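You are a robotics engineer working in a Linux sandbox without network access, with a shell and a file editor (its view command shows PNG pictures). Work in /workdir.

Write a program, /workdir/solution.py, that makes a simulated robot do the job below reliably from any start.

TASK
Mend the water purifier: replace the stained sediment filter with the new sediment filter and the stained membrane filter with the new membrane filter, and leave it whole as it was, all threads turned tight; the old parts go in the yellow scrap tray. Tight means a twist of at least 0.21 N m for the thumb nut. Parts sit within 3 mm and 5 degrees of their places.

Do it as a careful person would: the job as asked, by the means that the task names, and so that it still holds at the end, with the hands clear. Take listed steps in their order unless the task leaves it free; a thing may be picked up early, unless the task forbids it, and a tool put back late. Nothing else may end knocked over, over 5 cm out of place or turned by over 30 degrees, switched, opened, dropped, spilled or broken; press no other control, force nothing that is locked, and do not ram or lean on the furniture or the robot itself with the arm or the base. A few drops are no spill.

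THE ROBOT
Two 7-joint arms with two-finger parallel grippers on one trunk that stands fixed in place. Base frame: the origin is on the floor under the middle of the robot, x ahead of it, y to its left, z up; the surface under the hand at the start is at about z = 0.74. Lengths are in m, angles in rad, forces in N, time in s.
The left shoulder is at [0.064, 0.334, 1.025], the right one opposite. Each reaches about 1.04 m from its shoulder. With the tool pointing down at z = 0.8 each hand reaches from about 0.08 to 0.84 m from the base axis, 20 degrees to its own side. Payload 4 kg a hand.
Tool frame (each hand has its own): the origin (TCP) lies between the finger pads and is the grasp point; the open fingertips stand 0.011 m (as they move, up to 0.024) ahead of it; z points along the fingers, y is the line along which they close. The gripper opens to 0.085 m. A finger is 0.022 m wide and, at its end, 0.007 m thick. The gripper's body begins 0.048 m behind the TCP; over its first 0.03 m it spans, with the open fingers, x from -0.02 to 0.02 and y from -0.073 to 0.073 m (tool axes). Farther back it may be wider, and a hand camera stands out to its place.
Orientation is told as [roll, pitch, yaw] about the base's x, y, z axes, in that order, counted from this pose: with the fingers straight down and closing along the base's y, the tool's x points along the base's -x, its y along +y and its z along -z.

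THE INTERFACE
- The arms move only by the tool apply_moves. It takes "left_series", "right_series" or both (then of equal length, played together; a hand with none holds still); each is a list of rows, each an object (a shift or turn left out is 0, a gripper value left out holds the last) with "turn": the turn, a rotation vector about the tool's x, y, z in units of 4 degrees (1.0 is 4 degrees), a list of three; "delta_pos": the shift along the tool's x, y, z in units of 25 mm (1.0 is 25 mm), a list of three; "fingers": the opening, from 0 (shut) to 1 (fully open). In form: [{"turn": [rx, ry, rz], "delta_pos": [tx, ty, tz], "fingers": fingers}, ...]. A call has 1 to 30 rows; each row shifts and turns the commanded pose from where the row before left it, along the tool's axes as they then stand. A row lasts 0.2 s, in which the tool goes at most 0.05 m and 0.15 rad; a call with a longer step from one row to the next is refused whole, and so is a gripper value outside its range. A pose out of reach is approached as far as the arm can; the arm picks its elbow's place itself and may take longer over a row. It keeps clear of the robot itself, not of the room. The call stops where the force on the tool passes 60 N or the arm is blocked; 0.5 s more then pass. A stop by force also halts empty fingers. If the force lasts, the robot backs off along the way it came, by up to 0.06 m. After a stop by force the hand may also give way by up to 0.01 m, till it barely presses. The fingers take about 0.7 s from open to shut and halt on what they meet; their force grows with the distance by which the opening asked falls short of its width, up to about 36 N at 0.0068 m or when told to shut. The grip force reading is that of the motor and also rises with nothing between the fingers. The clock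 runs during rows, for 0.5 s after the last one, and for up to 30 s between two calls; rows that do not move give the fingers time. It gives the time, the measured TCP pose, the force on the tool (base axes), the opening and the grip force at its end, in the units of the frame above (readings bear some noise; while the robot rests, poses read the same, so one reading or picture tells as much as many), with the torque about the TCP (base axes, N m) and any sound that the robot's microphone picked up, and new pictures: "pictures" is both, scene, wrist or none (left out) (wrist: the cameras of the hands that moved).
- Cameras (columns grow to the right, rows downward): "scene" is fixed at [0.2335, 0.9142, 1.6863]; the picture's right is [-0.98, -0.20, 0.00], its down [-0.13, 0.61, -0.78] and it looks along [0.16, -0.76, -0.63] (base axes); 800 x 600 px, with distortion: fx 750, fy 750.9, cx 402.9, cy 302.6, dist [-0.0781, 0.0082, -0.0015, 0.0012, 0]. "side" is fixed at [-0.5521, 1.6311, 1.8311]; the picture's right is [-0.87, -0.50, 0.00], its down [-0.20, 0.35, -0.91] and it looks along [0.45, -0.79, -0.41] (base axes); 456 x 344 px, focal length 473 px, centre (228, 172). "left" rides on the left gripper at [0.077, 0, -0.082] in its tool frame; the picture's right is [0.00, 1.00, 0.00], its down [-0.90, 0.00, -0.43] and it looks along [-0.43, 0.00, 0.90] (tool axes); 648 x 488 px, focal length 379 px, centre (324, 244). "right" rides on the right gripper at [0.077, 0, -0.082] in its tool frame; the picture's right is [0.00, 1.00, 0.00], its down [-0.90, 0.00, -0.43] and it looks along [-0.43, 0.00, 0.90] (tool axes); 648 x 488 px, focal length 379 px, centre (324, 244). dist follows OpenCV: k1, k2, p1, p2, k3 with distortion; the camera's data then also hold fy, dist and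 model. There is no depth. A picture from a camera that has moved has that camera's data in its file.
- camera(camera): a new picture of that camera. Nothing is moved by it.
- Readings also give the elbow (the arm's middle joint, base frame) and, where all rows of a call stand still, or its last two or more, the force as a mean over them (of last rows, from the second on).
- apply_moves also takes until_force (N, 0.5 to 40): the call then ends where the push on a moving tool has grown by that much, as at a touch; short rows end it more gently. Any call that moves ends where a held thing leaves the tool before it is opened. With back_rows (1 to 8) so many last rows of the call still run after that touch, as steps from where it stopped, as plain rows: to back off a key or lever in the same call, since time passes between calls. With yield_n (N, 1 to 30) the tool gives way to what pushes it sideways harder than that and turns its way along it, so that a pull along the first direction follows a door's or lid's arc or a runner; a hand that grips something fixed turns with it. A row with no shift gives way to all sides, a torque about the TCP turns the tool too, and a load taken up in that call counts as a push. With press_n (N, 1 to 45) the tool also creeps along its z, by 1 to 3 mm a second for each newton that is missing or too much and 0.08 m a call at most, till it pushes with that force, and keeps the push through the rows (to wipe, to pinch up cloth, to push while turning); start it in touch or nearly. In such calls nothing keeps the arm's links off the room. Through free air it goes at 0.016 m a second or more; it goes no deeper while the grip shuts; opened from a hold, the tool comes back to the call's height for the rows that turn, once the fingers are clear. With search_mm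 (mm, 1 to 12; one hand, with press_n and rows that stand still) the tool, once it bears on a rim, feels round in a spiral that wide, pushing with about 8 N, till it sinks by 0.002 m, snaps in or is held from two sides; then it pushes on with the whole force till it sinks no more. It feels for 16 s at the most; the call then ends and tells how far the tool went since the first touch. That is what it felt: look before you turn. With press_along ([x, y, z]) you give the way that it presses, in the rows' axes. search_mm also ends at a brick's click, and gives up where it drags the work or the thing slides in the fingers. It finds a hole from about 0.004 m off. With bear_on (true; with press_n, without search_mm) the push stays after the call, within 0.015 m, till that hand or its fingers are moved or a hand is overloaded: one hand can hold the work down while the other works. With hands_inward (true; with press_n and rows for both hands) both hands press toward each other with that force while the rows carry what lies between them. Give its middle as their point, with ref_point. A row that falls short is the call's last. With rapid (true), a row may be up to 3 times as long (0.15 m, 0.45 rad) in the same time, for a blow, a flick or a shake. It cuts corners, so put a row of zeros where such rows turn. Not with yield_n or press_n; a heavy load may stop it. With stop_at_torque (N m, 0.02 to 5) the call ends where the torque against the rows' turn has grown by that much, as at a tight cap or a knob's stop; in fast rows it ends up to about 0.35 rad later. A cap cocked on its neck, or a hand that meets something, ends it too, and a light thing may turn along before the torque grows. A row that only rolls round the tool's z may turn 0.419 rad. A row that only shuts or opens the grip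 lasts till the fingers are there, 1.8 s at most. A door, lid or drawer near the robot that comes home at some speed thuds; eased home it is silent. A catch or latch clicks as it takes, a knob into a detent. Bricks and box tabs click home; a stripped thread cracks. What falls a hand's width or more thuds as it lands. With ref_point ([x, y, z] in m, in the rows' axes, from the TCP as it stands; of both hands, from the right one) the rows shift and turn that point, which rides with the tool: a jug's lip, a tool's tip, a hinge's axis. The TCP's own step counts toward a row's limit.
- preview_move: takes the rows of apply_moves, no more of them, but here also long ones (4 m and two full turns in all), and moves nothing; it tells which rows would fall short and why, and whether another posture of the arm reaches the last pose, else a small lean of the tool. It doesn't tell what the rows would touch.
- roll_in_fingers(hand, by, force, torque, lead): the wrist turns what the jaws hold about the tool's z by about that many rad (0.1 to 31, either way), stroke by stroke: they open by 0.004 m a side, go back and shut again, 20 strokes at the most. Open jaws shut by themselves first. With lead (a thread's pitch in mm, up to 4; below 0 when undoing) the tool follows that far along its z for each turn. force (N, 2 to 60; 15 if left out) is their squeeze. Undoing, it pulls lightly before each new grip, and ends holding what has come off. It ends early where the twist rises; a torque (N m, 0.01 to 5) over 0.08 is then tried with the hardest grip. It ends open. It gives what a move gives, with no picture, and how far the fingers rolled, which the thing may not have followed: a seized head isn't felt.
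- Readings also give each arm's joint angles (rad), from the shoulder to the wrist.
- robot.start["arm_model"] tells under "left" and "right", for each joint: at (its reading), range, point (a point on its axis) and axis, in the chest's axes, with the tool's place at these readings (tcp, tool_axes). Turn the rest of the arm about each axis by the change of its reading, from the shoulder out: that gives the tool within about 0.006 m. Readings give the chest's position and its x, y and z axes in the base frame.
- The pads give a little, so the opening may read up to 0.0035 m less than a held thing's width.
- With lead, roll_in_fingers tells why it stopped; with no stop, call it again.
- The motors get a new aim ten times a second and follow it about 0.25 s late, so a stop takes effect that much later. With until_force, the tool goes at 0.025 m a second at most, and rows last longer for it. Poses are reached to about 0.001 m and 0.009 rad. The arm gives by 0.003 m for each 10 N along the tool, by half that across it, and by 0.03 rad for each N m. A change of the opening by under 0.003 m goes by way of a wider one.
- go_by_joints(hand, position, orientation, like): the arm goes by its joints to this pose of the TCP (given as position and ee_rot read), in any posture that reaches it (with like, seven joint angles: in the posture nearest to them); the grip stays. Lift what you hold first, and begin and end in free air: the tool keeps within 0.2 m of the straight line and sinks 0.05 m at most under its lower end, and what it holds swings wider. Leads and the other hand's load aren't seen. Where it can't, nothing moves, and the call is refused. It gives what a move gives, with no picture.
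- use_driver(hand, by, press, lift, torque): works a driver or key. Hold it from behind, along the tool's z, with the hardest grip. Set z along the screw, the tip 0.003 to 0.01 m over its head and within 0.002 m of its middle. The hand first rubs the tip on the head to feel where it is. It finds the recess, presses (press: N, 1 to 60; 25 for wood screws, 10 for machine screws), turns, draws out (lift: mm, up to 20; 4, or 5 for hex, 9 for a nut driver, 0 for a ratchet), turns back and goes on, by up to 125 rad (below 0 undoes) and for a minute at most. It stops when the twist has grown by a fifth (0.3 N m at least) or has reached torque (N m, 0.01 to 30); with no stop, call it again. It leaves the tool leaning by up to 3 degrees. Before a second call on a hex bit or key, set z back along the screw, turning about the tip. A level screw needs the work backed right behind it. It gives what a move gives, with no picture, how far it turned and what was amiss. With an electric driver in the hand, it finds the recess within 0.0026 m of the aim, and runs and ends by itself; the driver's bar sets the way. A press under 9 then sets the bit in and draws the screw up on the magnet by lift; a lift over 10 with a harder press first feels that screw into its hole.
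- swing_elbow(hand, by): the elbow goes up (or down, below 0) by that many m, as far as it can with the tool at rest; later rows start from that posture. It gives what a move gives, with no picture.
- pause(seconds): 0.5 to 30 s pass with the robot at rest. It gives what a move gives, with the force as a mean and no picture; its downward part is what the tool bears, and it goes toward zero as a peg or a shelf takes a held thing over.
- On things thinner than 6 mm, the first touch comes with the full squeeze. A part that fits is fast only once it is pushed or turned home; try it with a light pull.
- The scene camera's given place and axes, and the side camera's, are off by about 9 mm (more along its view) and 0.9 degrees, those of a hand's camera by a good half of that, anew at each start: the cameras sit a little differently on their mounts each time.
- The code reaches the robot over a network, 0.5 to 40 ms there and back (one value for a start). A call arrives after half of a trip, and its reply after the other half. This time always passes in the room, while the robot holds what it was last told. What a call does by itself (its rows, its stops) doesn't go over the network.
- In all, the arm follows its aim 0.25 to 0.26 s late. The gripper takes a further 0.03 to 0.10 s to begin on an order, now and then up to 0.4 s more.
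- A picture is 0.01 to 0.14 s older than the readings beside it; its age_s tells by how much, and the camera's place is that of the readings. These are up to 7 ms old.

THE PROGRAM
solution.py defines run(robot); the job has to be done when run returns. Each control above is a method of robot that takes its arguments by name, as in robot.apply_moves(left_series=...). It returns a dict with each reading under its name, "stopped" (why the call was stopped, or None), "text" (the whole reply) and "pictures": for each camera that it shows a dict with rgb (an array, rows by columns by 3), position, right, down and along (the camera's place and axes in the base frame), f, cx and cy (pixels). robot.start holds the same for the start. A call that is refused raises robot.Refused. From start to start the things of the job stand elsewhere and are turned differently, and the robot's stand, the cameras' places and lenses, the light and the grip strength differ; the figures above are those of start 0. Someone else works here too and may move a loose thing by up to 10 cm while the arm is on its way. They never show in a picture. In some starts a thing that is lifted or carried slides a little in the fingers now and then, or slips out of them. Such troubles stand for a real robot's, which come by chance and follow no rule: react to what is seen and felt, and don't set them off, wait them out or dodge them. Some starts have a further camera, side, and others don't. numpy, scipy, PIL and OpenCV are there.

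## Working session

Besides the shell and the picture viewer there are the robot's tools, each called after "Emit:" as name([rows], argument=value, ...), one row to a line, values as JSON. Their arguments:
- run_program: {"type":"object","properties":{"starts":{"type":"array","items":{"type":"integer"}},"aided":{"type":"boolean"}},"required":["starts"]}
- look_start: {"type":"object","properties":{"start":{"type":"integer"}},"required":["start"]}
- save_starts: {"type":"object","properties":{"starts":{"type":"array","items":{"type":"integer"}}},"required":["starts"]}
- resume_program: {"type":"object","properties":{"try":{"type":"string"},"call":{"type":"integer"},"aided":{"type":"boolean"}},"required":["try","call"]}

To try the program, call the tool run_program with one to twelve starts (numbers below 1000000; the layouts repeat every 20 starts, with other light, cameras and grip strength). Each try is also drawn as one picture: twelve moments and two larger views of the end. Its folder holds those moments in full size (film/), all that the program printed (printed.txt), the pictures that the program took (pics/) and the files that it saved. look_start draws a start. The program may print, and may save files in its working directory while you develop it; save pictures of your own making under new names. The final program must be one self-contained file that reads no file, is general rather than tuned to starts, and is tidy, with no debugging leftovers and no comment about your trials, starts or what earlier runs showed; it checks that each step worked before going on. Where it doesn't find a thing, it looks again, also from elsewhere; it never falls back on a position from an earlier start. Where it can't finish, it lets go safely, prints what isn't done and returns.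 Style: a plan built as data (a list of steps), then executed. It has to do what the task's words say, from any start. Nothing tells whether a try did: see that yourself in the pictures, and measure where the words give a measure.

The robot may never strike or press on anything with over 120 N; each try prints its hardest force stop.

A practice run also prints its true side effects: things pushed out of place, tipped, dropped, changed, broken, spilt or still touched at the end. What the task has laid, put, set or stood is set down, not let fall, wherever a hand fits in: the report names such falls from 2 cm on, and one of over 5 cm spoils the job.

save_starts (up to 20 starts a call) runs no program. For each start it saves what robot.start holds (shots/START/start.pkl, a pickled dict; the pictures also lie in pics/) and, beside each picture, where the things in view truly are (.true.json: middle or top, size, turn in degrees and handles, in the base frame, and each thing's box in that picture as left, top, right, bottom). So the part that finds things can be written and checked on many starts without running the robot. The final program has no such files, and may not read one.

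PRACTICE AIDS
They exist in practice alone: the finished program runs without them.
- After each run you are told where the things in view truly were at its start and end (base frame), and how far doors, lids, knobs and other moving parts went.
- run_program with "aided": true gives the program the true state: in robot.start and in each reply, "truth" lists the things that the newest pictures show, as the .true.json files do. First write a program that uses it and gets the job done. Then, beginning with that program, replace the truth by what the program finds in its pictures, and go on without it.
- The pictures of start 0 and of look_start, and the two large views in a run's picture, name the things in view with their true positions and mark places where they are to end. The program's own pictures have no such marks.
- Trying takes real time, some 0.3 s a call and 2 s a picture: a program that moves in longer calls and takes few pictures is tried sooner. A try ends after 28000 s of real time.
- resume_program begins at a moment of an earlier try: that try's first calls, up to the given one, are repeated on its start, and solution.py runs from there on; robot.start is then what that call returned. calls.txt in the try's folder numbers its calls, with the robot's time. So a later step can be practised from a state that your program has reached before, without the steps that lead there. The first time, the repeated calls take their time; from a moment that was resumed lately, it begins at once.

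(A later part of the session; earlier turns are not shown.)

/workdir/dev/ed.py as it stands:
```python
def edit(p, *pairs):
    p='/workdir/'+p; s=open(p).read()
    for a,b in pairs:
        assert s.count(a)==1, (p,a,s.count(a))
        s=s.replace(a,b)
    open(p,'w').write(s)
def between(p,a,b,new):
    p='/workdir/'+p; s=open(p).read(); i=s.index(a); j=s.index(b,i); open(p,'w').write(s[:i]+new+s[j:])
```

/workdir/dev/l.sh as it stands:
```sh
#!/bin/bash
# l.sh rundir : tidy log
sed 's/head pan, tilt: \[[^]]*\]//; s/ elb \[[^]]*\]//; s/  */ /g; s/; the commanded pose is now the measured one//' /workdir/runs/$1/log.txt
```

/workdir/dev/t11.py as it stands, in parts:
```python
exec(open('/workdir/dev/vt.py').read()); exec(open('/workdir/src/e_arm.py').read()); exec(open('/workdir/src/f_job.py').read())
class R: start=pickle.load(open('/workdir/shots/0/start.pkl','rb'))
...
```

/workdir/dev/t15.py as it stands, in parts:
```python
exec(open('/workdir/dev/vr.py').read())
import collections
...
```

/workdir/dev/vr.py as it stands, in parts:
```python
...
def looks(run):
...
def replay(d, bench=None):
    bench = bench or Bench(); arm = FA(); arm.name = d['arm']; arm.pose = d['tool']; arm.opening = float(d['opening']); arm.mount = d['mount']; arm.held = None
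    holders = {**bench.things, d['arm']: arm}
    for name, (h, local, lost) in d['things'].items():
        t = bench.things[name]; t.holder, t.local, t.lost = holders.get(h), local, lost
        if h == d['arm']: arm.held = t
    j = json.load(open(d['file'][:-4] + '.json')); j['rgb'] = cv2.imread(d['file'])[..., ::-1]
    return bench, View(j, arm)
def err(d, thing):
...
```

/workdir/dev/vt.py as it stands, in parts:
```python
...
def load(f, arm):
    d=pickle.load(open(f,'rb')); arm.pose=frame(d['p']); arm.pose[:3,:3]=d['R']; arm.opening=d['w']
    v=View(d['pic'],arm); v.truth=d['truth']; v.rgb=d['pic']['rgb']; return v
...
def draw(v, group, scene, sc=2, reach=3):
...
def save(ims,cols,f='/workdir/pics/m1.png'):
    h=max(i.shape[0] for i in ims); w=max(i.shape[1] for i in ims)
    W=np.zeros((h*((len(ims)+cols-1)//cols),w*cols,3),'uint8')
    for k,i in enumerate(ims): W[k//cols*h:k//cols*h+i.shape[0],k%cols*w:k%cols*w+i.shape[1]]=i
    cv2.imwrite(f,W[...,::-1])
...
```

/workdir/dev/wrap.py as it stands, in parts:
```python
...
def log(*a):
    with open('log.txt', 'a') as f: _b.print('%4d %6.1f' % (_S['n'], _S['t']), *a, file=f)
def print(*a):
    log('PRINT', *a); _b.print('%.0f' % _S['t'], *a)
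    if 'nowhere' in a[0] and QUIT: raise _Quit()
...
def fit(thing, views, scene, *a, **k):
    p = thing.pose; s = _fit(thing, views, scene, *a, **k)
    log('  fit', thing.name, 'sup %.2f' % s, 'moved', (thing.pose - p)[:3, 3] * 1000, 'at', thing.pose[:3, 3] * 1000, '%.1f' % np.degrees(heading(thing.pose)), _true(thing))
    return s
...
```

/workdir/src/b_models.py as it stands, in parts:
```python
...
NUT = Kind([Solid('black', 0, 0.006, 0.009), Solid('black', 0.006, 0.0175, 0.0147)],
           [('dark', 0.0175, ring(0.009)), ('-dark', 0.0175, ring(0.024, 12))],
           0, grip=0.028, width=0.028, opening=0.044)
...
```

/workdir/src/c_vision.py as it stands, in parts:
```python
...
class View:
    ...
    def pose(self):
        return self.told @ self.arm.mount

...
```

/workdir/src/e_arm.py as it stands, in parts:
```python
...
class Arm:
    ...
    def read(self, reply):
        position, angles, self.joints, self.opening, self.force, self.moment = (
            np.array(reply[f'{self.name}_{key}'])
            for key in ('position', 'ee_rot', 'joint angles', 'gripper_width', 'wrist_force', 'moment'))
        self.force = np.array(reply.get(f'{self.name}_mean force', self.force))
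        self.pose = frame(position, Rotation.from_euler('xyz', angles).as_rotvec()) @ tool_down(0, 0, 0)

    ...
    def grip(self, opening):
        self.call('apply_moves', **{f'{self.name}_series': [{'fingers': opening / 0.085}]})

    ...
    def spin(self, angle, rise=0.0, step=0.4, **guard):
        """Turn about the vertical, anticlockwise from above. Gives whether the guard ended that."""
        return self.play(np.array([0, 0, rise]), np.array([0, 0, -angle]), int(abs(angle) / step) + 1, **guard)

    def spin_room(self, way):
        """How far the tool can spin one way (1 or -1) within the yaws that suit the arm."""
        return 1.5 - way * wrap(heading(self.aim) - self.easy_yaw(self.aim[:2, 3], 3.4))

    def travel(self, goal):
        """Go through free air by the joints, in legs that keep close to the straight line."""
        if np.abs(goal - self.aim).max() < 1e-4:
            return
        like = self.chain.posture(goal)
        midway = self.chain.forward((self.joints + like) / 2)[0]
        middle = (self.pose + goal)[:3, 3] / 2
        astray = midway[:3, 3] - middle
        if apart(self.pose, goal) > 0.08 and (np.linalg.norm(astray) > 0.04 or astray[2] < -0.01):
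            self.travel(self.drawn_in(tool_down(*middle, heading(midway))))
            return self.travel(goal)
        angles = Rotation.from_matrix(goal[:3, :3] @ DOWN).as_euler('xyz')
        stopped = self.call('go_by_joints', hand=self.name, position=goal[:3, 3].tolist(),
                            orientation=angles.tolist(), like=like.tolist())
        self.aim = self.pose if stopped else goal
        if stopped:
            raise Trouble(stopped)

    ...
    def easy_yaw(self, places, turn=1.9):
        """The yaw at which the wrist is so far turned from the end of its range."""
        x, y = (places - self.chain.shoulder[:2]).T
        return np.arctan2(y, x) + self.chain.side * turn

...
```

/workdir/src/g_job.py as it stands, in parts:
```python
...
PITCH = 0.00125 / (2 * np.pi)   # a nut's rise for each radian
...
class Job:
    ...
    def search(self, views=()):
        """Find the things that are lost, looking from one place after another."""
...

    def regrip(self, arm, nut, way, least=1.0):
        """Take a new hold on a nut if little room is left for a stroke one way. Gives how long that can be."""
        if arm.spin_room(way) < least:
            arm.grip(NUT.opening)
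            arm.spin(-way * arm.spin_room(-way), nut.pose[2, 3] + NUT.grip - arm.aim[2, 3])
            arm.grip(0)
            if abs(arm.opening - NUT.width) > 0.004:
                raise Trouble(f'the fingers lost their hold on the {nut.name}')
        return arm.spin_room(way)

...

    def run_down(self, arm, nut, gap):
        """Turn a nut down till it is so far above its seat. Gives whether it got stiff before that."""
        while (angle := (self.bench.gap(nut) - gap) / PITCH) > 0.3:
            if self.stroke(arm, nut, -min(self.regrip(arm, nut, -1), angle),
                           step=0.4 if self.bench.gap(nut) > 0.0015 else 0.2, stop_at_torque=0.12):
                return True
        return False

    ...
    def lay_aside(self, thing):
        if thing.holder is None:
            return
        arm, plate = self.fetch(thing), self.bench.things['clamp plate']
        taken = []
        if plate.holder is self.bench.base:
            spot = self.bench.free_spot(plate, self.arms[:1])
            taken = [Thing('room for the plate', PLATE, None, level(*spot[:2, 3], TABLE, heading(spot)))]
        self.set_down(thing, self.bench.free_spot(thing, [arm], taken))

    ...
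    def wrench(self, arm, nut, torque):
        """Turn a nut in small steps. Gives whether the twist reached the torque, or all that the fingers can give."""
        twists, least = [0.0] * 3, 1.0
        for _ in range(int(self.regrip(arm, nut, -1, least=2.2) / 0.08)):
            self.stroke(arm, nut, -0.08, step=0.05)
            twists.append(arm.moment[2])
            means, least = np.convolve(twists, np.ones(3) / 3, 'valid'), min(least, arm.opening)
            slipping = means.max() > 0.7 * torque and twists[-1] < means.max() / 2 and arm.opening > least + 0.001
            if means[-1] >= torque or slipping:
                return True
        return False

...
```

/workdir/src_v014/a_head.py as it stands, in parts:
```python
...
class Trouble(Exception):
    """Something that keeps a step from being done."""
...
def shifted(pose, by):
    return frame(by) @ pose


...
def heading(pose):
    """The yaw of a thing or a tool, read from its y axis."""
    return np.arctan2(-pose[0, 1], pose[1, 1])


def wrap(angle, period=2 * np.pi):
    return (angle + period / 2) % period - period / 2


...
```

```bash
cd /workdir && for s in 25 33; do echo == $s; grep -B16 "PRINT tighten: stopped" runs/022_start$s/log.txt | sed 's/head pan, tilt: \[[^]]*\]//; s/  */ /g; s/ F \[[^]]*\] M \[[^]]*\]//' | cut -c1-150; done; python3 - <<'EOF'
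import pickle,re,glob
import numpy as np
for s in (21,22,24,25,27,28,29,30,31,32,33,37):
    st=pickle.load(open(f'/workdir/runs/022_start{s}/state01.pkl','rb'))
    L=[(int(m.group(2)),int(m.group(3)),int(l.split()[0])) for l in open(f'/workdir/runs/022_start{s}/log.txt') if ' r ' in l[:20] for m in [re.search(r'elb \[\s*(-?\d+)\s+(-?\d+)\s+(-?\d+)',l)] if m]
    print(s,'wall %.3f'%st['table']['wall'],sorted(L)[:4])
EOF
```

```text
== 25
 573 1005.1 fit purifier sup 0.58 moved [ 1.1 0.9 -0. ] at [490.5 -78.5 740. ] -96.6 err [ 0.5 0.5 -0. ] 0.4 tilt 0
 573 1005.1 fit scrap tray sup 0.51 moved [ 0.1 0.7 -0. ] at [ 486.2 -366.4 740. ] -82.8 err [ 1.2 1.6 18.5] 0.2 tilt None
 574 1006.8 r rows2 [ 471.9 -238.1 973.2] rot [0.002, 0.0, -1.833] w 0.0445 elb [ 18 -20 141]
 576 1007.8 LOOK right 
 576 1007.8 fit purifier sup 0.50 moved [-0.2 -0. -0. ] at [490.3 -78.5 740. ] -96.6 err [ 0.3 0.5 -0. ] 0.4 tilt 0
 576 1007.8 fit scrap tray sup 0.44 moved [-0.2 0.5 -0. ] at [ 485.9 -366.7 740. ] -82.9 err [ 0.9 1.3 18.5] 0.1 tilt None
 577 1009.2 r rows1 [ 471.9 -238. 973.6] rot [0.003, 0.0, -1.833] w 0.0445 elb [ 18 -20 141]
 578 1011.6 r rows9 until_force=5 [ 471.8 -237.5 934.4] rot [0.003, 0.0, -1.833] w 0.0445 elb [ 20 -19 140]
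 579 1012.7 r grip [ 471.4 -237.3 934.6] rot [0.002, 0.0, -1.833] w 0.0293 elb [ 20 -20 140]
 580 1016.2 r rows15 stop_at_torque=0.12 [ 471.3 -238. 934.1] rot [0.004, 0.0, 1.595] w 0.0293 elb [ 23 -5 129]
 581 1017.1 r grip [ 471.7 -237.6 934.4] rot [0.002, -0.002, 1.597] w 0.0448 elb [ 22 -5 129]
 582 1019.8 r rows8 [ 472.1 -239.1 934.8] rot [0.002, -0.002, -1.684] w 0.0448 elb [ 25 -40 139]
 583 1020.9 r grip [ 471. -238.3 934.5] rot [0.0, -0.002, -1.684] w 0.0298 elb [ 25 -40 139]
 584 1026.2 r rows16 stop_at_torque=0.12 [ 471.3 -237.2 934.1] rot [0.002, -0.002, 1.597] w 0.0298 elb [ 22 -30 141]
 585 1027.1 r grip [ 472.1 -237.9 933.9] rot [0.0, -0.002, 1.595] w 0.0438 elb [ 22 -30 142]
 586 1030.5 r rows8 [ 471.9 -229.9 945.1] rot [0.03, 0.014, -2.401] w 0.0438 elb [ 26 -43 138] the right upper arm leant on something, up to 69 N stop
 586 1030.5 PRINT tighten: stopped in row 7 (right hand): the arm was blocked (upper arm on something outside); the commanded pose is now the measured
== 33
 647 1124.8 LOOK right 
 647 1124.8 fit purifier sup 0.67 moved [ 0. -0. 0.] at [504.6 -90. 740. ] -88.3 err [-1.4 1. -0. ] 0.7 tilt 0
 647 1124.8 fit scrap tray sup 0.60 moved [-0.6 0.2 -0. ] at [ 558.4 -370.9 740. ] -94.9 err [-0.6 1.1 18.5] -1.9 tilt None
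 648 1126.5 r rows2 [ 509.1 -249.5 974.3] rot [0.0, -0.001, -1.829] w 0.0439 elb [ 22 -21 140]
 650 1127.5 LOOK right 
 650 1127.5 fit purifier sup 0.72 moved [-0. -0.1 0. ] at [504.6 -90.2 740. ] -88.3 err [-1.4 0.8 -0. ] 0.7 tilt 0
 650 1127.5 fit scrap tray sup 0.66 moved [-0.4 0. -0. ] at [ 558.5 -371. 740. ] -94.8 err [-0.5 1. 18.5] -1.8 tilt None
 651 1130.6 r rows9 until_force=5 [ 509.3 -249.3 933. ] rot [0.0, -0.001, -1.829] w 0.0439 elb [ 23 -20 139]
 652 1131.7 r grip [ 510.1 -249.8 933.6] rot [0.002, -0.001, -1.829] w 0.0296 elb [ 23 -20 139]
 653 1135.2 r rows15 stop_at_torque=0.12 [ 509.9 -251.2 932.7] rot [-0.002, 0.003, 1.569] w 0.0296 elb [ 26 -7 129]
 654 1136.5 r grip [ 509.9 -251.2 932.7] rot [0.0, 0.003, 1.571] w 0.0447 elb [ 26 -7 129]
 655 1139.2 r rows8 [ 509.9 -250.5 934. ] rot [0.0, 0.0, -1.71] w 0.0447 elb [ 28 -43 137]
 656 1140.3 r grip [ 510. -250.2 933.6] rot [-0.002, 0.002, -1.716] w 0.0288 elb [ 28 -43 136]
 657 1146.0 r rows16 stop_at_torque=0.12 [ 509.8 -250.4 933. ] rot [-0.004, -0.002, 1.569] w 0.0284 elb [ 25 -32 140]
 658 1147.7 r grip [ 509.7 -250.4 934.1] rot [-0.004, -0.002, 1.569] w 0.0442 elb [ 25 -32 140]
 659 1151.6 r rows8 [ 509.3 -239.3 947.7] rot [0.035, 0.009, -2.292] w 0.0442 elb [ 28 -43 137] the right upper arm leant on something, up to 92 N sto
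 659 1151.6 PRINT tighten: stopped in row 8 (right hand): the arm was blocked (upper arm on something outside); the commanded pose is now the measured
21 wall -0.484 [(-34, 142, 168), (-34, 142, 169), (-34, 142, 172), (-34, 142, 173)]
22 wall -0.484 [(-38, 141, 169), (-38, 141, 170), (-38, 141, 173), (-38, 141, 174)]
24 wall -0.583 [(-44, 139, 453), (-44, 139, 454), (-44, 139, 457), (-44, 139, 458)]
25 wall -0.484 [(-43, 138, 586), (-43, 139, 587), (-40, 139, 582), (-40, 139, 583)]
27 wall -0.484 [(-36, 143, 446), (-36, 143, 447), (-36, 143, 450), (-36, 143, 451)]
28 wall -0.484 [(-36, 140, 170), (-36, 140, 175), (-35, 140, 162), (-35, 140, 163)]
29 wall -0.484 [(-38, 138, 498), (-38, 138, 505), (-38, 138, 506), (-38, 139, 497)]
30 wall -0.481 [(-39, 140, 186), (-39, 140, 187), (-39, 140, 191), (-39, 140, 194)]
31 wall -0.484 [(-41, 141, 184), (-41, 141, 185), (-41, 141, 188), (-41, 141, 208)]
32 wall -0.583 [(-43, 143, 531), (-43, 143, 532), (-41, 143, 527), (-41, 143, 528)]
33 wall -0.484 [(-43, 136, 656), (-43, 137, 655), (-43, 137, 659), (-43, 138, 660)]
37 wall -0.535 [(-40, 142, 173), (-40, 142, 181), (-40, 142, 490), (-40, 142, 510)]
```

```bash
cd /workdir && for s in 37; do echo == $s; dev/l.sh 022_start$s | awk '$1>=27 && $1<=100' | sed 's/rot \[[^]]*\]//; s/ M \[[^]]*\]//' | cut -c1-170 | grep -v "fit purifier"; done
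```

```text
== 37
 28 53.0 LOOK right 
 28 53.0 fit scrap tray sup 0.73 moved [ 6. -6.3 0. ] at [ 400. -424.3 740. ] -85.3 err [ 0. -2.3 18.5] 0.7 tilt None
 28 53.0 fit scrap tray sup 0.37 moved [9. 5. 0.] at [ 373. -401. 740.] 4.4 err [-27. 21. 18.5] -89.6 tilt None
 28 53.0 fit scrap tray sup 0.74 moved [ -6. -24.3 0. ] at [ 400. -424.3 740. ] 94.7 err [ 0. -2.3 18.5] 0.7 tilt None
 28 53.0 fit scrap tray sup 0.07 moved [-1.3 6. 0. ] at [ 410.7 -436. 740. ] -55.8 err [ 10.7 -14. 18.5] 30.2 tilt None
 28 53.0 fit new sediment filter sup 0.72 moved [-1.9 -0.9 -0. ] at [302.1 133.1 740. ] -0.5 err [ 0.1 -0.9 -0.5] 0.0 tilt 0
 28 53.0 fit new sediment filter sup 0.07 moved [-1.1 6.2 -0. ] at [323.9 344.2 740. ] 0.7 err [ 21.9 210.2 -0.5] 0.0 tilt 0
 28 53.0 fit new sediment filter sup 0.06 moved [ -4. -14.6 0. ] at [336. 302.4 740. ] -0.9 err [ 34. 168.4 -0.5] 0.0 tilt 0
 28 53.0 fit new sediment filter sup 0.17 moved [-6. 11.4 -0. ] at [355. 328.4 740. ] 0.6 err [ 53. 194.4 -0.5] 0.0 tilt 0
 28 53.0 fit new membrane filter sup 0.71 moved [ 4.1 4.5 -0. ] at [572.1 81.5 740. ] 18.7 err [ 0.1 -0.5 -0.5] 0.0 tilt 0
 28 53.0 fit new membrane filter sup 0.13 moved [13. -0.8 -0. ] at [575. 97.2 740. ] 0.3 err [ 3. 15.2 -0.5] 0.0 tilt 0
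 28 53.0 fit new membrane filter sup 0.10 moved [2. 4.6 0. ] at [552. 51.6 740. ] -1.1 err [-20. -30.4 -0.5] 0.0 tilt 0
 28 53.0 fit new membrane filter sup 0.06 moved [ 4.1 -3. -0. ] at [542.1 62. 740. ] 0.4 err [-29.9 -20. -0.5] 0.0 tilt 0
 28 53.0 STEP 1 lay_aside first pipe cpu 17
 29 72.5 r joints [410.4 -63.7 990.1]  F [0.2, -0.5, 0.8] w 0.0851 
 30 73.7 r grip [409.8 -62.7 990.4]  F [1.7, 0.6, -0.7] w 0.0397 
 32 74.7 LOOK right 
 33 76.4 r rows2 [408.7 -62.6 978.2]  F [-0.1, -0.3, -0.2] w 0.0397 
 35 77.4 LOOK right 
 36 78.8 r rows1 [410.3 -61.8 978.3]  F [0.1, 0.4, 0.1] w 0.0397 
 37 81.1 r rows9 until_force=5 [409.3 -62.2 937.4]  F [0.1, 0.4, 0.0] w 0.0397 
 38 82.3 r grip [409.4 -62.2 937.8]  F [0.1, 0.4, 1.0] w 0.0132 
 39 84.2 r rows7 until_force=12 [410.7 -62.4 968.7]  F [0.2, 0.0, -0.9] w 0.0132 
 40 84.9 r rows1 [411. -62.3 989.9]  F [-0.8, 0.2, -0.1] w 0.0132 
 41 88.2 r joints [415.2 127.9 989.5]  F [0.4, 0.1, -0.1] w 0.0132 
 43 89.2 LOOK right held first pipe err [-0.7 0.7 -1.3] 0.1 tilt 0
 43 89.2 fit new sediment filter sup 0.68 moved [ 0.8 0.3 -0. ] at [302.9 133.4 740. ] 2.9 err [ 0.9 -0.6 -0.5] 0.0 tilt 0
 43 89.2 fit new membrane filter sup 0.81 moved [ 1.8 -0.9 0. ] at [573.8 80.6 740. ] 17.7 err [ 1.8 -1.4 -0.5] 0.0 tilt 0
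 44 93.5 r rows17 [414.7 129.3 794.2]  F [0.1, 0.0, 0.1] w 0.0 
 44 93.5 PRINT lay_aside: the first pipe slipped out of the fingers
 45 94.7 r grip [415.1 128.9 794. ]  F [-1.1, 0.4, 0.8] w 0.0444 
 46 96.8 r rows8 [414.8 130. 988.8]  F [-0.3, -0.5, 0.2] w 0.0444 
 47 99.0 r joints [ 377.3 -65.4 1104.3]  F [-0.5, -0.4, 0.3] w 0.0444 
 48 103.0 r joints [ 340.4 -259.8 1219.9]  F [0.4, -0.1, -0.7] w 0.0444 
 50 104.0 LOOK right 
 50 104.0 fit first pipe sup 0.69 moved [14.7 7.8 -0. ] at [ 795.7 -143.2 740. ] -92.8 err [ 371.7 70.8 -168.5] -7.8 tilt 0
 50 104.0 fit first pipe sup 0.25 moved [29.2 7.7 0. ] at [831.2 -98.3 740. ] 11.9 err [ 407.2 115.7 -168.5] -83.1 tilt 0
 50 104.0 fit first pipe sup 0.00 moved [0. 0. 0.] at [502. -58. 740.] -92.5 err [ 92. -196. -0.5] -33.5 tilt 0
 50 104.0 fit first pipe sup 0.50 moved [17.6 -2.2 -0. ] at [ 660.6 -450.2 740. ] -14.4 err [ 236.6 -236.2 -168.5] 70.6 tilt 0
 50 104.0 STEP 2 lay_aside second pipe cpu 20
 51 108.5 r joints [ 424.6 -214.3 989.7]  F [0.2, -0.8, 0.2] w 0.0444 
 52 109.2 r grip [ 424.6 -214.2 989.7]  F [-0.2, -0.2, 0.5] w 0.0402 
 54 110.2 LOOK right 
 54 110.2 fit scrap tray sup 0.90 moved [ 1.2 -0.2 0. ] at [ 401.3 -424.5 740. ] 94.8 err [ 1.3 -2.5 18.5] 0.8 tilt None
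 55 111.8 r rows2 [ 425. -214.6 978.3]  F [0.0, -0.1, 0.6] w 0.0402 
 57 112.9 LOOK right 
 57 112.9 fit scrap tray sup 0.91 moved [ 1.6 -0.1 -0. ] at [ 401.6 -424.5 740. ] 94.8 err [ 1.6 -2.5 18.5] 0.8 tilt None
 58 114.3 r rows1 [ 425. -214.4 978.5]  F [0.0, 0.1, -0.4] w 0.0402 
 59 116.6 r rows9 until_force=5 [ 423.8 -214.2 938.1]  F [1.1, 0.2, -0.7] w 0.0402 
 60 117.7 r grip [ 424.1 -214. 938.3]  F [-0.2, 0.1, 0.0] w 0.0141 
 61 119.7 r rows7 until_force=12 [ 424.9 -213.6 968. ]  F [0.0, -0.3, 0.1] w 0.0141 
 62 120.4 r rows1 [ 425. -213.5 990.3]  F [0.3, 0.4, 0.0] w 0.0141 
 63 123.3 r joints [420.3 -41.8 989.7]  F [-0.5, 0.2, 0.6] w 0.0136 
 64 125.3 r joints [415.2 128.4 990. ]  F [0.1, 0.4, 0.2] w 0.0136 
 66 126.3 LOOK right held second pipe err [ 0.3 -0. -1.5] -0.0 tilt 0
 66 126.3 fit new sediment filter sup 0.68 moved [ 0.4 0.4 -0. ] at [302.6 133.5 740. ] 3.2 err [ 0.6 -0.5 -0.5] 0.0 tilt 0
 66 126.3 fit new membrane filter sup 0.83 moved [ 1.5 -0.9 0. ] at [573.5 80.6 740. ] 17.6 err [ 1.5 -1.4 -0.5] 0.0 tilt 0
 67 130.6 r rows17 [415.6 129.5 801.1]  F [-1.0, -0.5, 9.2] w 0.0136 
 68 131.6 r rows16 until_force=3 [415.6 129.5 801.1]  F [0.6, 0.1, 0.3] w 0.0136 FORCE
 69 132.7 r grip [415.7 128.5 801.1]  F [0.0, -0.1, -0.7] w 0.0404 
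 70 134.9 r rows8 [415.7 127.6 988.4]  F [-0.6, 0.3, 0.8] w 0.0404 
 72 135.9 LOOK right 
 72 135.9 fit second pipe sup 0.54 moved [ 2.2 -5.4 0. ] at [417.9 124. 740. ] -59.5 err [ 7.9 -14. -0.5] -0.5 tilt 0
 72 135.9 STEP 3 unscrew first nut cpu 24
 73 137.9 r joints [401.6 20.9 988. ]  F [1.4, -0.2, -1.0] w 0.0404 
 74 139.2 r grip [401.7 21. 988. ]  F [-0.5, 0.5, -0.1] w 0.0444 
 76 140.2 LOOK right 
 77 141.6 r rows2 [401.7 20.7 972.7]  F [-0.5, 0.6, -0.1] w 0.0444 
 79 142.6 LOOK right 
 80 143.9 r rows1 [401.9 20.5 973. ]  F [0.0, 0.8, 0.3] w 0.0444 
 81 146.2 r rows9 until_force=5 [403.3 19.2 934.1]  F [0.5, -0.4, -0.3] w 0.0444 
 82 147.3 r grip [403.1 19. 934.1]  F [-1.2, -2.1, 0.4] w 0.028 
 83 148.3 r grip [403.1 19.1 934.2]  F [0.5, 0.2, -0.6] w 0.044 
 84 151.6 r rows8 [402.7 20.8 932. ]  F [0.0, -0.1, -0.2] w 0.044 
 85 152.7 r grip [402.3 20.7 932.1]  F [-1.4, -0.3, 1.1] w 0.0289 
 86 155.4 r rows8 [401.7 21.3 932.6]  F [-1.0, 2.6, -7.3] w 0.0285 
 87 157.2 r grip [402. 21. 932.9]  F [0.2, 0.2, 0.0] w 0.044 
 88 160.7 r rows8 [402.1 19.5 934.1]  F [-0.4, 1.1, 0.0] w 0.044 
 89 161.8 r grip [402.6 19.8 934.4]  F [2.5, 2.0, -0.2] w 0.0292 
 90 164.5 r rows8 [401.5 21.8 935.1]  F [-0.7, 4.5, -1.6] w 0.0292 
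 91 166.6 r grip [401.6 22.8 934.8]  F [0.0, 0.1, 0.2] w 0.044 
 92 169.5 r rows8 [401.5 20.9 935.9]  F [-0.4, 0.6, 0.8] w 0.044 
 93 170.6 r grip [402.5 20.3 935.9]  F [2.2, 1.8, 1.1] w 0.0296 
 94 173.3 r rows8 [401.8 21.6 936.6]  F [-1.2, 2.6, -0.2] w 0.0296 
 95 174.3 r grip [402.4 20. 935.5]  F [-0.1, 0.2, -1.1] w 0.0446 
 96 177.0 r rows8 [402.5 20. 935.8]  F [0.4, -0.3, 0.7] w 0.0444 
 97 178.3 r grip [402.5 20.2 935.8]  F [-0.4, -0.8, 0.6] w 0.0299 
 98 181.2 r rows8 [401.3 21.6 936.5]  F [-4.2, 1.1, -0.2] w 0.0299 
 99 182.6 r grip [401.4 21.6 936.7]  F [-0.4, -0.2, 1.0] w 0.0441 
 100 185.3 r rows8 [402.3 20.6 937.5]  F [0.4, 0.1, 0.3] w 0.0441 
```

```bash
cd /workdir && grep -l roll_in runs/*/calls.txt; grep -h roll_in runs/*/calls.txt | cut -c1-220 | head -20; for r in $(grep -l roll_in runs/*/calls.txt); do d=$(dirname $r); echo "== $d"; cat $d/printed.txt $d/log.txt 2>/dev/null | grep -i -E "roll|stroke" | cut -c1-420 | head -8; done
```

```text
runs/003_start0/calls.txt
runs/005_start0/calls.txt
runs/006_start0/calls.txt
runs/007_start0/calls.txt
runs/008_start0/calls.txt
runs/010_start0/calls.txt
runs/011_start0/calls.txt
runs/016_start0/calls.txt
63 73.4 s roll_in_fingers
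23 74.9 s roll_in_fingers
25 112.3 s roll_in_fingers
27 149.2 s roll_in_fingers
29 186.0 s roll_in_fingers
31 222.9 s roll_in_fingers
45 269.4 s roll_in_fingers
47 307.0 s roll_in_fingers
49 344.4 s roll_in_fingers
51 382.4 s roll_in_fingers
53 420.0 s roll_in_fingers
23 75.0 s roll_in_fingers
25 111.9 s roll_in_fingers
27 148.8 s roll_in_fingers
29 185.9 s roll_in_fingers
31 222.8 s roll_in_fingers
45 270.4 s roll_in_fingers
47 308.4 s roll_in_fingers
49 346.1 s roll_in_fingers
51 384.1 s roll_in_fingers
== runs/003_start0
fingers rolled: -3.142
strokes: 2 {'stopped': 'the arm was blocked (upper arm on something outside); the commanded pose is now the measured one', 't': 73.4, 'the right upper arm leant on something, up to 67 N': '', 'chest position': [-0.001, 0.0014, 1.0249], 'chest axes': [[1.0, 0.0, 0.0009], [0.0, 1.0, -0.0016], [-0.0009, 0.0016, 1.0]], 'hardest press of base, trunk or arm so far': '61 N', 'stops so far': 1, 'fingers rolled': -3.142, 'str
== runs/005_start0
 roll -6.28 p [ 350.6 -180.3  935.8] rot [-0.009, 0.0, -0.265] F [-0.4  0.  -0.5] M [0.0, 0.01, 0.03] w 0.0419 j7 2.861 elb [ 0.09 -0.19  1.42] ['fingers rolled: -6.283', 'strokes: 3']
 roll -6.28 p [ 350.2 -180.5  937.9] rot [0.004, -0.002, -0.272] F [-0.2 -0.1 -0.1] M [0.01, 0.01, 0.02] w 0.0419 j7 2.815 elb [ 0.09 -0.2   1.42] ['fingers rolled: -6.283', 'strokes: 3']
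 roll -6.28 p [ 350.5 -180.3  939.6] rot [-0.007, 0.002, -0.275] F [-0.2 -0.6 -0.3] M [-0.04, -0.03, 0.03] w 0.0419 j7 2.796 elb [ 0.09 -0.2   1.43] ['fingers rolled: -6.283', 'strokes: 3']
 roll -6.28 p [ 350.5 -180.6  940.8] rot [0.005, -0.005, -0.277] F [-0.5 -0.5  0.3] M [0.0, -0.01, 0.02] w 0.0419 j7 2.789 elb [ 0.09 -0.21  1.43] ['fingers rolled: -6.283', 'strokes: 3']
 roll -6.28 p [ 350.5 -180.6  943.2] rot [0.002, 0.002, -0.281] F [0.1 0.3 0.4] M [-0.02, -0.02, -0.03] w 0.0419 j7 2.787 elb [ 0.09 -0.21  1.42] ['fingers rolled: -6.283', 'strokes: 3']
 roll -6.28 p [548.6  70.8 935.6] rot [0.002, -0.002, -0.268] F [-0.4  0.2 -0.6] M [0.01, -0.03, 0.01] w 0.042 j7 2.583 elb [ 0.25 -0.02  1.25] ['fingers rolled: -6.283', 'strokes: 3']
 roll -6.28 p [547.7  71.  937.1] rot [-0.004, 0.004, -0.275] F [-0.2  0.1 -0.1] M [-0.01, 0.01, -0.03] w 0.042 j7 2.599 elb [ 0.25 -0.02  1.23] ['fingers rolled: -6.283', 'strokes: 3']
 roll -6.28 p [548.6  70.8 938.9] rot [0.003, -0.006, -0.277] F [-1.   0.2 -0.1] M [-0.03, -0.01, 0.02] w 0.042 j7 2.616 elb [ 0.24 -0.01  1.23] ['fingers rolled: -6.283', 'strokes: 3']
== runs/006_start0
 roll -6.28 p [ 350.9 -180.7  946.4] rot [0.0, -0.004, -0.269] F [-0.2  0.5  0. ] M [0.0, 0.0, 0.02] w 0.0277 j7 2.71 elb [ 0.09 -0.23  1.43] ['fingers rolled: -6.283', 'strokes: 3', 'stopped: it has come off its thread and is still held']
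 roll -6.28 p [548.2  70.8 945.5] rot [-0.004, 0.005, -0.263] F [-0.4  0.6 -0.3] M [-0.02, 0.0, 0.02] w 0.0274 j7 2.517 elb [ 0.25 -0.04  1.26] ['fingers rolled: -6.283', 'strokes: 3', 'stopped: it has come off its thread and is still held']
== runs/007_start0
== runs/008_start0
== runs/010_start0
== runs/011_start0
== runs/016_start0
fingers rolled: 1.798
strokes: 3
```

```bash
cd /workdir && cat > dev/elb.py <<'EOF'
import re,sys
for run in sys.argv[1:]:
    out=[];pt=0;pyaw=0
    for l in open(f'/workdir/runs/{run}/log.txt'):
        if 'STEP' in l:
            if len(out)>4: print(' '.join(out))
            out=[run[-2:]+' '+' '.join(l.split()[4:7])+':']
        m=re.search(r'^\s*\d+\s+([\d.]+)\s+r (\w+).*rot \[.*?, .*?, (.*?)\].*elb \[\s*(-?\d+)\s+(-?\d+)\s+(-?\d+)',l)
        if m:
            t,yaw=float(m.group(1)),float(m.group(3))
            if m.group(2).startswith('rows') and abs(yaw-pyaw)>0.5 and 'second nut' in out[0]: out.append('%s(%.1f)'%(m.group(5),t-pt))
            pt,pyaw=t,yaw
EOF
python3 dev/elb.py 022_start25 022_start33 022_start31 022_start22
```

```text
25 unscrew second nut: -4(2.9) -39(2.7) -4(2.8) -39(2.6) -4(2.9) -39(2.7) -4(2.8) -39(2.9) -4(2.8) -39(2.7) -4(2.8) -39(2.7) -4(2.8) -39(2.7) -4(2.8) -39(2.7) -4(2.9) -39(2.6) -4(2.8) -39(2.6) -4(2.8) -39(2.7) -4(2.8) -39(2.7) -4(2.8) -39(2.7)
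25 screw_on second nut: -3(3.1) -37(2.8) -2(2.6) -37(2.8) -2(2.7) -37(2.8) -3(2.6) -37(2.6) -2(2.6) -37(2.9) -2(2.6) -37(2.7) -3(2.7) -37(2.6) -3(2.7) -38(2.8) -2(2.7) -38(2.8) -3(2.6) -38(2.8) -3(2.6) -37(2.7) -33(1.7)
25 tighten second nut: -5(3.5) -40(2.7) -30(5.3) -43(3.4) -13(0.9)
33 unscrew second nut: -4(3.0) -39(2.7) -4(2.8) -39(2.6) -4(2.8) -39(2.7) -4(3.4) -39(2.6) -4(2.8) -39(2.6) -4(2.7) -40(2.7) -4(2.8) -39(2.7) -4(2.8) -39(2.6) -5(3.4) -39(2.7) -4(2.8) -39(2.7) -4(2.8) -39(2.7) -4(2.8) -39(2.7) -4(2.7) -40(2.7)
33 screw_on second nut: -4(3.2) -39(2.7) -4(2.6) -39(2.6) -4(2.6) -40(2.8) -5(2.7) -39(2.7) -4(2.7) -39(2.7) -4(2.7) -40(2.7) -5(3.4) -39(2.7) -4(2.7) -40(2.9) -4(2.6) -40(2.6) -4(2.7) -40(2.8) -4(2.7) -40(2.7) -35(1.7)
33 tighten second nut: -7(3.5) -43(2.7) -32(5.7) -43(3.9) -16(2.0) -28(1.2) -23(1.6)
31 unscrew second nut: -2(3.1) -36(2.6) -7(2.8) -40(2.6) -7(3.4) -40(2.6) -7(2.7) -40(2.7) -7(2.8) -40(2.7) -8(2.8) -41(2.6) -7(2.6) -41(2.8) -7(2.9) -40(2.7) -7(2.8) -40(2.7) -7(2.7) -40(2.9) -7(2.9) -40(2.7) -7(2.8) -40(2.7) -7(2.7) -40(2.7)
31 screw_on second nut: -2(3.0) -36(2.7) -7(2.8) -40(2.6) -7(2.6) -40(2.7) -7(2.7) -40(2.7) -7(2.7) -41(2.8) -7(2.7) -41(2.8) -7(2.7) -40(2.7) -7(2.7) -40(2.7) -7(2.7) -40(2.9) -7(2.7) -40(2.7) -7(2.7) -40(2.7) -36(1.7)
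22 unscrew second nut: 0(3.1) -35(2.6) -5(2.7) -38(2.7) -5(2.7) -38(2.7) -5(3.5) -38(2.7) -4(2.8) -38(2.7) -5(2.9) -38(2.7) -5(2.9) -38(2.7) -5(2.8) -38(2.6) -5(2.8) -38(2.7) -5(2.7) -38(2.6) -5(2.9) -38(2.7) -4(2.7) -38(2.8) -5(2.9) -38(2.7)
22 screw_on second nut: -1(3.1) -35(2.6) -5(2.8) -38(2.7) -5(2.7) -38(2.7) -5(2.7) -38(2.6) -5(2.7) -38(2.7) -5(2.7) -38(2.7) -5(2.7) -38(2.9) -5(2.7) -38(2.6) -5(2.7) -38(2.7) -5(3.0) -38(2.7) -5(2.7) -38(2.7) -34(1.7)
```

```bash
cd /workdir && python3 - <<'EOF'
exec(open('/workdir/dev/ed.py').read())
edit('src/e_arm.py',
("""        position, angles, self.joints, self.opening, self.force, self.moment = (
            np.array(reply[f'{self.name}_{key}'])
            for key in ('position', 'ee_rot', 'joint angles', 'gripper_width', 'wrist_force', 'moment'))""",
"""        position, angles, self.joints, self.elbow, self.opening, self.force, self.moment = (
            np.array(reply[f'{self.name}_{key}'])
            for key in ('position', 'ee_rot', 'joint angles', 'elbow', 'gripper_width', 'wrist_force', 'moment'))"""))
between('src/e_arm.py',"    def spin_room(","    def travel(",'''    def spin_room(self, way, wall):
        """How far the tool can spin one way (1 or -1). Anticlockwise, the elbow swings toward the wall."""
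        room = 1.5 - way * wrap(heading(self.aim) - self.easy_yaw(self.aim[:2, 3], 3.4))
        return min(room, (self.elbow[1] - wall - 0.13) / 0.125) if way > 0 else room

''')
between('src/g_job.py',"    def regrip(","    def run_down(",'''    def regrip(self, arm, nut, way, least=0.8):
        """Take a new hold on a nut if little room is left for a stroke one way. Gives how long that can be."""
        wall = self.bench.table.wall
        if arm.spin_room(way, wall) < least:
            arm.grip(NUT.opening)
            arm.spin(-way * arm.spin_room(-way, wall), nut.pose[2, 3] + NUT.grip - arm.aim[2, 3])
            if arm.spin_room(way, wall) < 0.8:
                raise Trouble(f'the arm has no room to turn the {nut.name}')
            arm.grip(0)
            if abs(arm.opening - NUT.width) > 0.004:
                raise Trouble(f'the fingers lost their hold on the {nut.name}')
        return arm.spin_room(way, wall)

    def stroke(self, arm, nut, angle, **options):
        """Turn a nut along its thread. Gives whether the guard on the torque ended that."""
        yaw = heading(arm.aim) + angle / 2
        stopped = arm.spin(angle, PITCH * angle, **options)
        nut.local = shifted(nut.local, (0, 0, PITCH * (angle / 2 + wrap(heading(arm.aim) - yaw))))
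        return stopped

''')
edit('src/g_job.py',("least=2.2","least=1.6"))
EOF
cat > dev/t13.py <<'EOF'
exec(open('/workdir/dev/vr.py').read())
ims=[]
for run,n in (('022_start21',400),('022_start30',394),('022_start24',381),('022_start31',384)):
    d=looks(run)[n]; B,v=replay(d); p=B.things['clamp plate']
    fit(B.base,[v],B.scene)
    s=fit(p,[v],B.scene,reaches=(7,3,2)); print(s,err(d,p), p.pose[:3,3])
    im=draw(v,[p],B.scene,2)
    ims.append(im[:,440:860])
save(ims,4)
EOF
OMP_NUM_THREADS=1 python3 dev/t13.py
```

```text
0.23718312563660057 [-1.  -0.4 -0. ] [ 0.5 -0.1  0.9]
0.3155398659469871 [0.  0.7 0. ] [ 0.5 -0.1  0.9]
0.3027582164611635 [-1.7 -1.9 -5. ] [ 0.5 -0.2  0.9]
0.323690529464733 [ 0.9 -0.5 -0. ] [ 0.5 -0.1  0.9]
```

View /workdir/pics/m1.png

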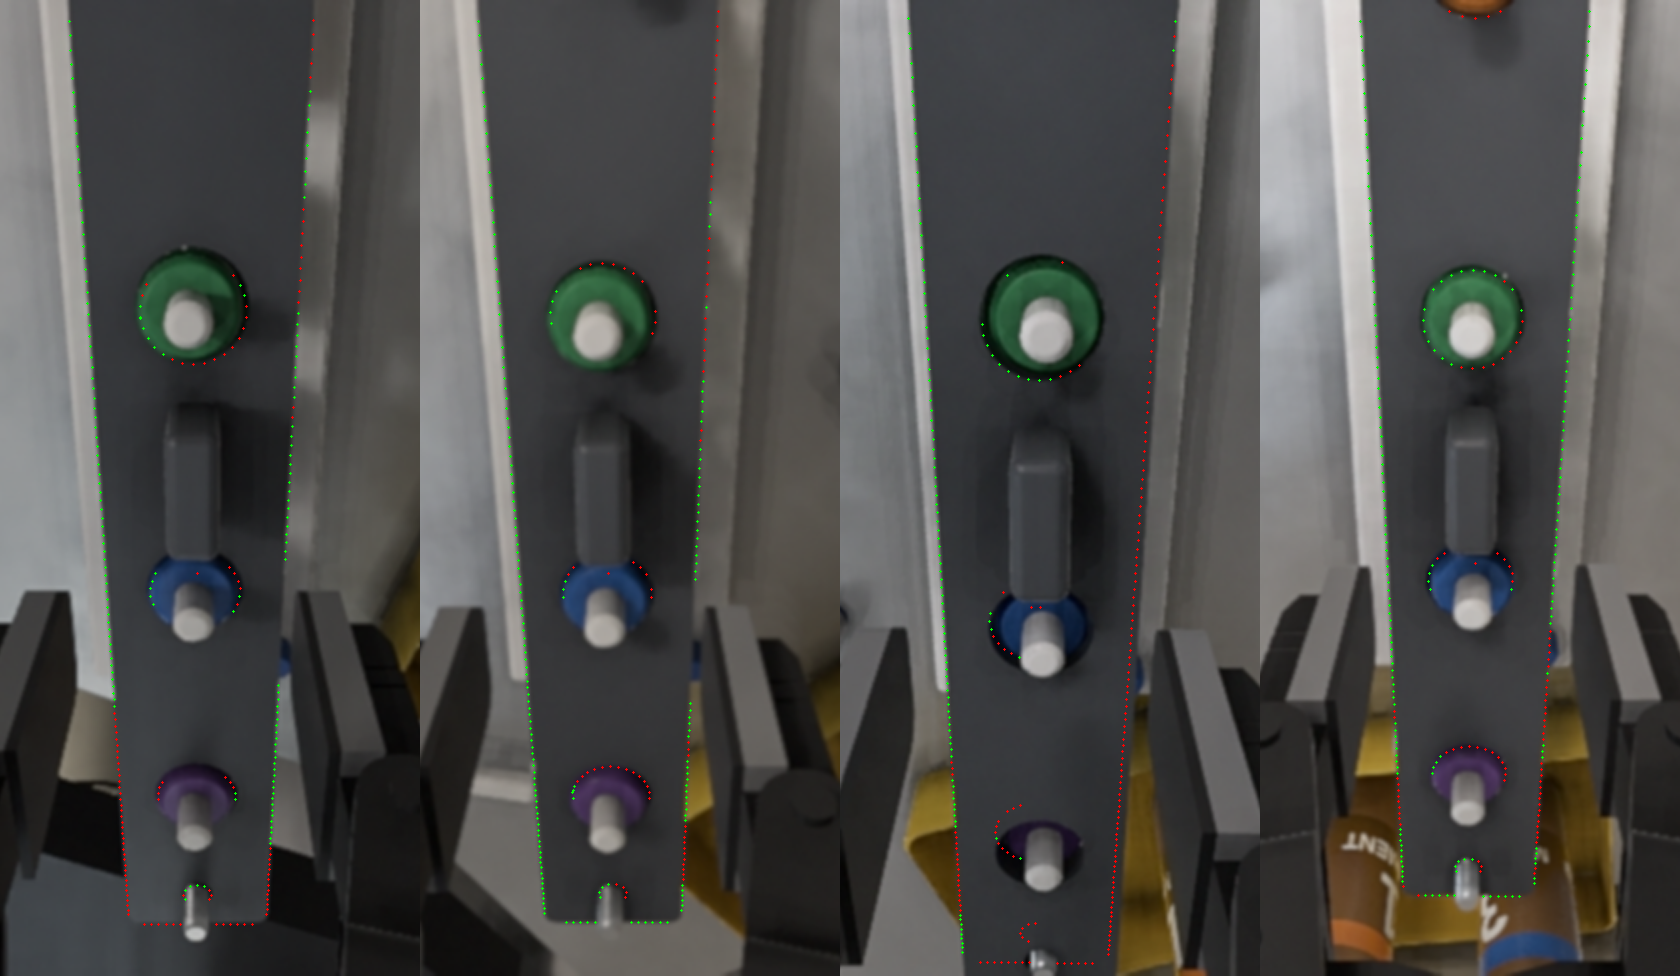

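```bash
cd /workdir && dev/l.sh 022_start33 | awk '$1>=745' | grep -E "first pipe|PRINT|LOOK" | cut -c1-140 | head -48; echo; dev/l.sh 022_start32 | awk '$1>=38 && $1<=52' | sed 's/rot \[[^]]*\]//; s/ M \[[^]]*\]//' | cut -c1-150 | grep -v "fit purifier"
```

```text
 750 1266.7 LOOK right 
 750 1266.7 STEP 19 put_in first pipe cpu 67
 756 1282.6 LOOK left 
 756 1282.6 fit first pipe sup 0.58 moved [-3.2 4.9 -0. ] at [627. 35.4 740. ] -59.5 err [-4. 5.4 -0.5] 0.5 tilt 0
 759 1288.0 LOOK left 
 759 1288.0 fit first pipe sup 0.30 moved [-0.2 2.7 -0. ] at [626.8 38.1 740. ] -62.2 err [-4.2 8.1 -0.5] -2.2 tilt 0
 759 1288.0 fit first pipe sup 0.01 moved [-12.5 8.1 0. ] at [576.5 73.1 740. ] -54.9 err [-54.5 43.1 -0.5] 5.1 tilt 0
 759 1288.0 fit first pipe sup 0.09 moved [-3.7 -2.3 -0. ] at [618.3 -24.3 740. ] -146.1 err [-12.7 -54.3 -0.5] -86.1 tilt 0
 759 1288.0 fit first pipe sup 0.05 moved [ 6.9 4.5 -0. ] at [610.9 111.5 740. ] -66.2 err [-20.1 81.5 -0.5] -6.2 tilt 0
 759 1288.0 fit first pipe sup 0.02 moved [ 0.6 -3. 0. ] at [586.6 -31. 740. ] -89.1 err [-44.4 -61. -0.5] -29.1 tilt 0
 759 1288.0 PRINT put_in: the first pipe is not where it was
 766 1302.0 LOOK right 
 766 1302.0 fit first pipe sup 0.22 moved [-1.1 1.1 -0. ] at [629.9 33.1 740. ] -59.6 err [-1.1 3.1 -0.5] 0.4 tilt 0
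 766 1302.0 fit first pipe sup 0.27 moved [-0.1 -3. -0. ] at [ 252.9 -208. 740. ] -89.7 err [-255.1 -41. -168.5] -0.7 tilt 0
 766 1302.0 fit first pipe sup 0.20 moved [-0.1 4.1 0. ] at [ 252.9 -221.9 740. ] -90.0 err [-255.1 -54.9 -168.5] -1.0 tilt 0
 766 1302.0 fit first pipe sup 0.40 moved [ 4.1 6.3 -0. ] at [644.1 17.3 740. ] -49.4 err [ 13.1 -12.7 -0.5] 10.6 tilt 0
 772 1314.4 LOOK left 
 772 1314.4 fit first pipe sup 0.22 moved [-4. -3.4 -0. ] at [640.1 13.9 740. ] -60.7 err [ 9.1 -16.1 -0.5] -0.7 tilt 0
 772 1314.4 fit first pipe sup 0.53 moved [-1.1 2. -0. ] at [626.9 37. 740. ] -63.7 err [-4.1 7. -0.5] -3.7 tilt 0
 772 1314.4 fit first pipe sup 0.08 moved [3.8 4.3 0. ] at [739.8 3.3 740. ] -95.6 err [108.8 -26.7 -0.5] -35.6 tilt 0
 772 1314.4 fit first pipe sup 0.00 moved [0. 0. 0.] at [535. 44. 740.] -61.2 err [-96. 14. -0.5] -1.2 tilt 0
 772 1314.4 fit first pipe sup 0.00 moved [0. 0. 0.] at [550. -1. 740.] -80.0 err [-81. -31. -0.5] -20.0 tilt 0
 772 1314.4 PRINT put_in: the first pipe is not where it was
 777 1320.5 LOOK left 
 777 1320.5 fit first pipe sup 0.55 moved [ 1.1 -1.7 -0. ] at [628. 35.3 740. ] -59.9 err [-3. 5.3 -0.5] 0.1 tilt 0
 780 1325.6 LOOK left 
 780 1325.6 fit first pipe sup 0.31 moved [-1.2 3.2 -0. ] at [626.7 38.5 740. ] -62.7 err [-4.3 8.5 -0.5] -2.7 tilt 0
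 780 1325.6 fit first pipe sup 0.00 moved [-3.1 -4.2 0. ] at [585.9 60.8 740. ] -55.2 err [-45.1 30.8 -0.5] 4.8 tilt 0
 780 1325.6 fit first pipe sup 0.06 moved [7.4 0.2 0. ] at [614.4 104.2 740. ] -66.0 err [-16.6 74.2 -0.5] -6.0 tilt 0
 780 1325.6 fit first pipe sup 0.09 moved [-2.8 -3.6 -0. ] at [619.2 -25.6 740. ] -143.5 err [-11.8 -55.6 -0.5] -83.5 tilt 0
 780 1325.6 fit first pipe sup 0.03 moved [ 6. -5. -0.] at [580. 0. 740.] -124.7 err [-51. -30. -0.5] -64.7 tilt 0
 780 1325.6 PRINT put_in: the first pipe is not where it was
 787 1339.6 LOOK right 
 787 1339.6 fit first pipe sup 0.22 moved [-1. 1.2 -0. ] at [630. 33.2 740. ] -59.7 err [-1. 3.2 -0.5] 0.3 tilt 0
 787 1339.6 fit first pipe sup 0.27 moved [-0. -1.9 0. ] at [ 253. -206.9 740. ] -89.8 err [-255. -39.9 -168.5] -0.8 tilt 0
 787 1339.6 fit first pipe sup 0.20 moved [-0. 4.2 0. ] at [ 253. -221.8 740. ] -89.8 err [-255. -54.8 -168.5] -0.8 tilt 0
 787 1339.6 fit first pipe sup 0.38 moved [ 0.8 3.1 -0. ] at [643.8 17.1 740. ] -50.0 err [ 12.8 -12.9 -0.5] 10.0 tilt 0
 793 1352.0 LOOK left 
 793 1352.0 fit first pipe sup 0.24 moved [-3.3 -3.6 -0. ] at [640.5 13.5 740. ] -60.8 err [ 9.5 -16.5 -0.5] -0.8 tilt 0
 793 1352.0 fit first pipe sup 0.46 moved [-0.7 1.7 -0. ] at [627.3 36.7 740. ] -63.0 err [-3.7 6.7 -0.5] -3.0 tilt 0
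 793 1352.0 fit first pipe sup 0.32 moved [ 2.5 -6.9 0. ] at [738.5 -13.9 740. ] -95.4 err [107.5 -43.9 -0.5] -35.4 tilt 0
 793 1352.0 fit first pipe sup 0.24 moved [-2.5 2.6 -0. ] at [640.5 13.6 740. ] -60.7 err [ 9.5 -16.4 -0.5] -0.7 tilt 0
 793 1352.0 fit first pipe sup 0.00 moved [0. 0. 0.] at [535. 44. 740.] -61.2 err [-96. 14. -0.5] -1.2 tilt 0
 793 1352.0 PRINT put_in: the first pipe is not where it was
 798 1357.8 LOOK left 
 798 1357.8 fit first pipe sup 0.52 moved [ 0.8 -1.8 -0. ] at [628.1 34.9 740. ] -60.4 err [-2.9 4.9 -0.5] -0.4 tilt 0
 801 1363.1 LOOK left 
 801 1363.1 fit first pipe sup 0.34 moved [-1.3 3.3 -0. ] at [626.8 38.2 740. ] -62.0 err [-4.2 8.2 -0.5] -2.0 tilt 0

 38 89.0 LOOK right 
 39 90.3 r rows1 [ 378.1 -129.2 978.6]  F [-0.5, -0.3, -0.5] w 0.0403
 40 92.7 r rows9 until_force=5 [ 378.9 -130.4 938.3]  F [0.6, -0.4, 0.3] w 0.0403
 41 93.8 r grip [ 378. -130.1 938.2]  F [-1.8, 0.0, 1.4] w 0.0136
 42 95.7 r rows7 until_force=12 [ 378.3 -129.3 968.5]  F [0.0, 0.1, -0.3] w 0.0136
 43 96.4 r rows1 [ 377.9 -130.2 991.9]  F [0.5, -0.1, -0.4] w 0.0136
 44 99.3 r joints [ 496.3 -223.2 989.9]  F [-0.2, -0.2, -0.5] w 0.0136
 46 100.3 LOOK right held first pipe err [ 0.1 -0.7 -1.4] -0.2 tilt 0
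 46 100.3 fit scrap tray sup 0.69 moved [-0.2 -1.4 0. ] at [ 556.4 -384.1 740. ] 88.2 err [ 1.4 -2.1 18.5] 0.2 tilt None
 46 100.3 fit new sediment filter sup 0.71 moved [-0.2 -0.3 0. ] at [ 577.4 -163.2 740. ] -4.3 err [ 0.4 -0.2 -0.5] 0.0 tilt 0
 47 104.0 r rows17 [ 496.3 -225. 836.1]  F [0.1, 1.4, -1.2] w 0.0 heard: thud stopped in row 15 (right hand): the held thing left the tool
 47 104.0 PRINT lay_aside: the first pipe slipped out of the fingers
 48 105.5 r grip [ 496.2 -224.7 836.8]  F [0.4, 0.0, 0.1] w 0.0438
 49 107.5 r rows7 [ 497.6 -226.9 989.1]  F [-0.1, -0.2, -0.8] w 0.0438
 50 111.4 r joints [ 340.2 -259.7 1220. ]  F [0.0, -0.5, 0.1] w 0.0438
 52 112.4 LOOK right 
 52 112.4 fit first pipe sup 0.58 moved [ 1.6 3.9 -0. ] at [ 497.6 -222.1 740. ] -93.5 err [ 0.6 -0.1 -0.5] 0.5 tilt 0
 52 112.4 fit first pipe sup 0.14 moved [ 1.4 3.1 -0. ] at [ 302.4 -117.9 740. ] -90.6 err [-194.6 104.1 -0.5] 3.4 tilt 0
 52 112.4 fit first pipe sup 0.47 moved [ 1.2 -0.2 -0. ] at [ 302.2 -148.2 740. ] -89.3 err [-194.8 73.8 -0.5] 4.7 tilt 0
 52 112.4 STEP 2 lay_aside second pipe cpu 21
```

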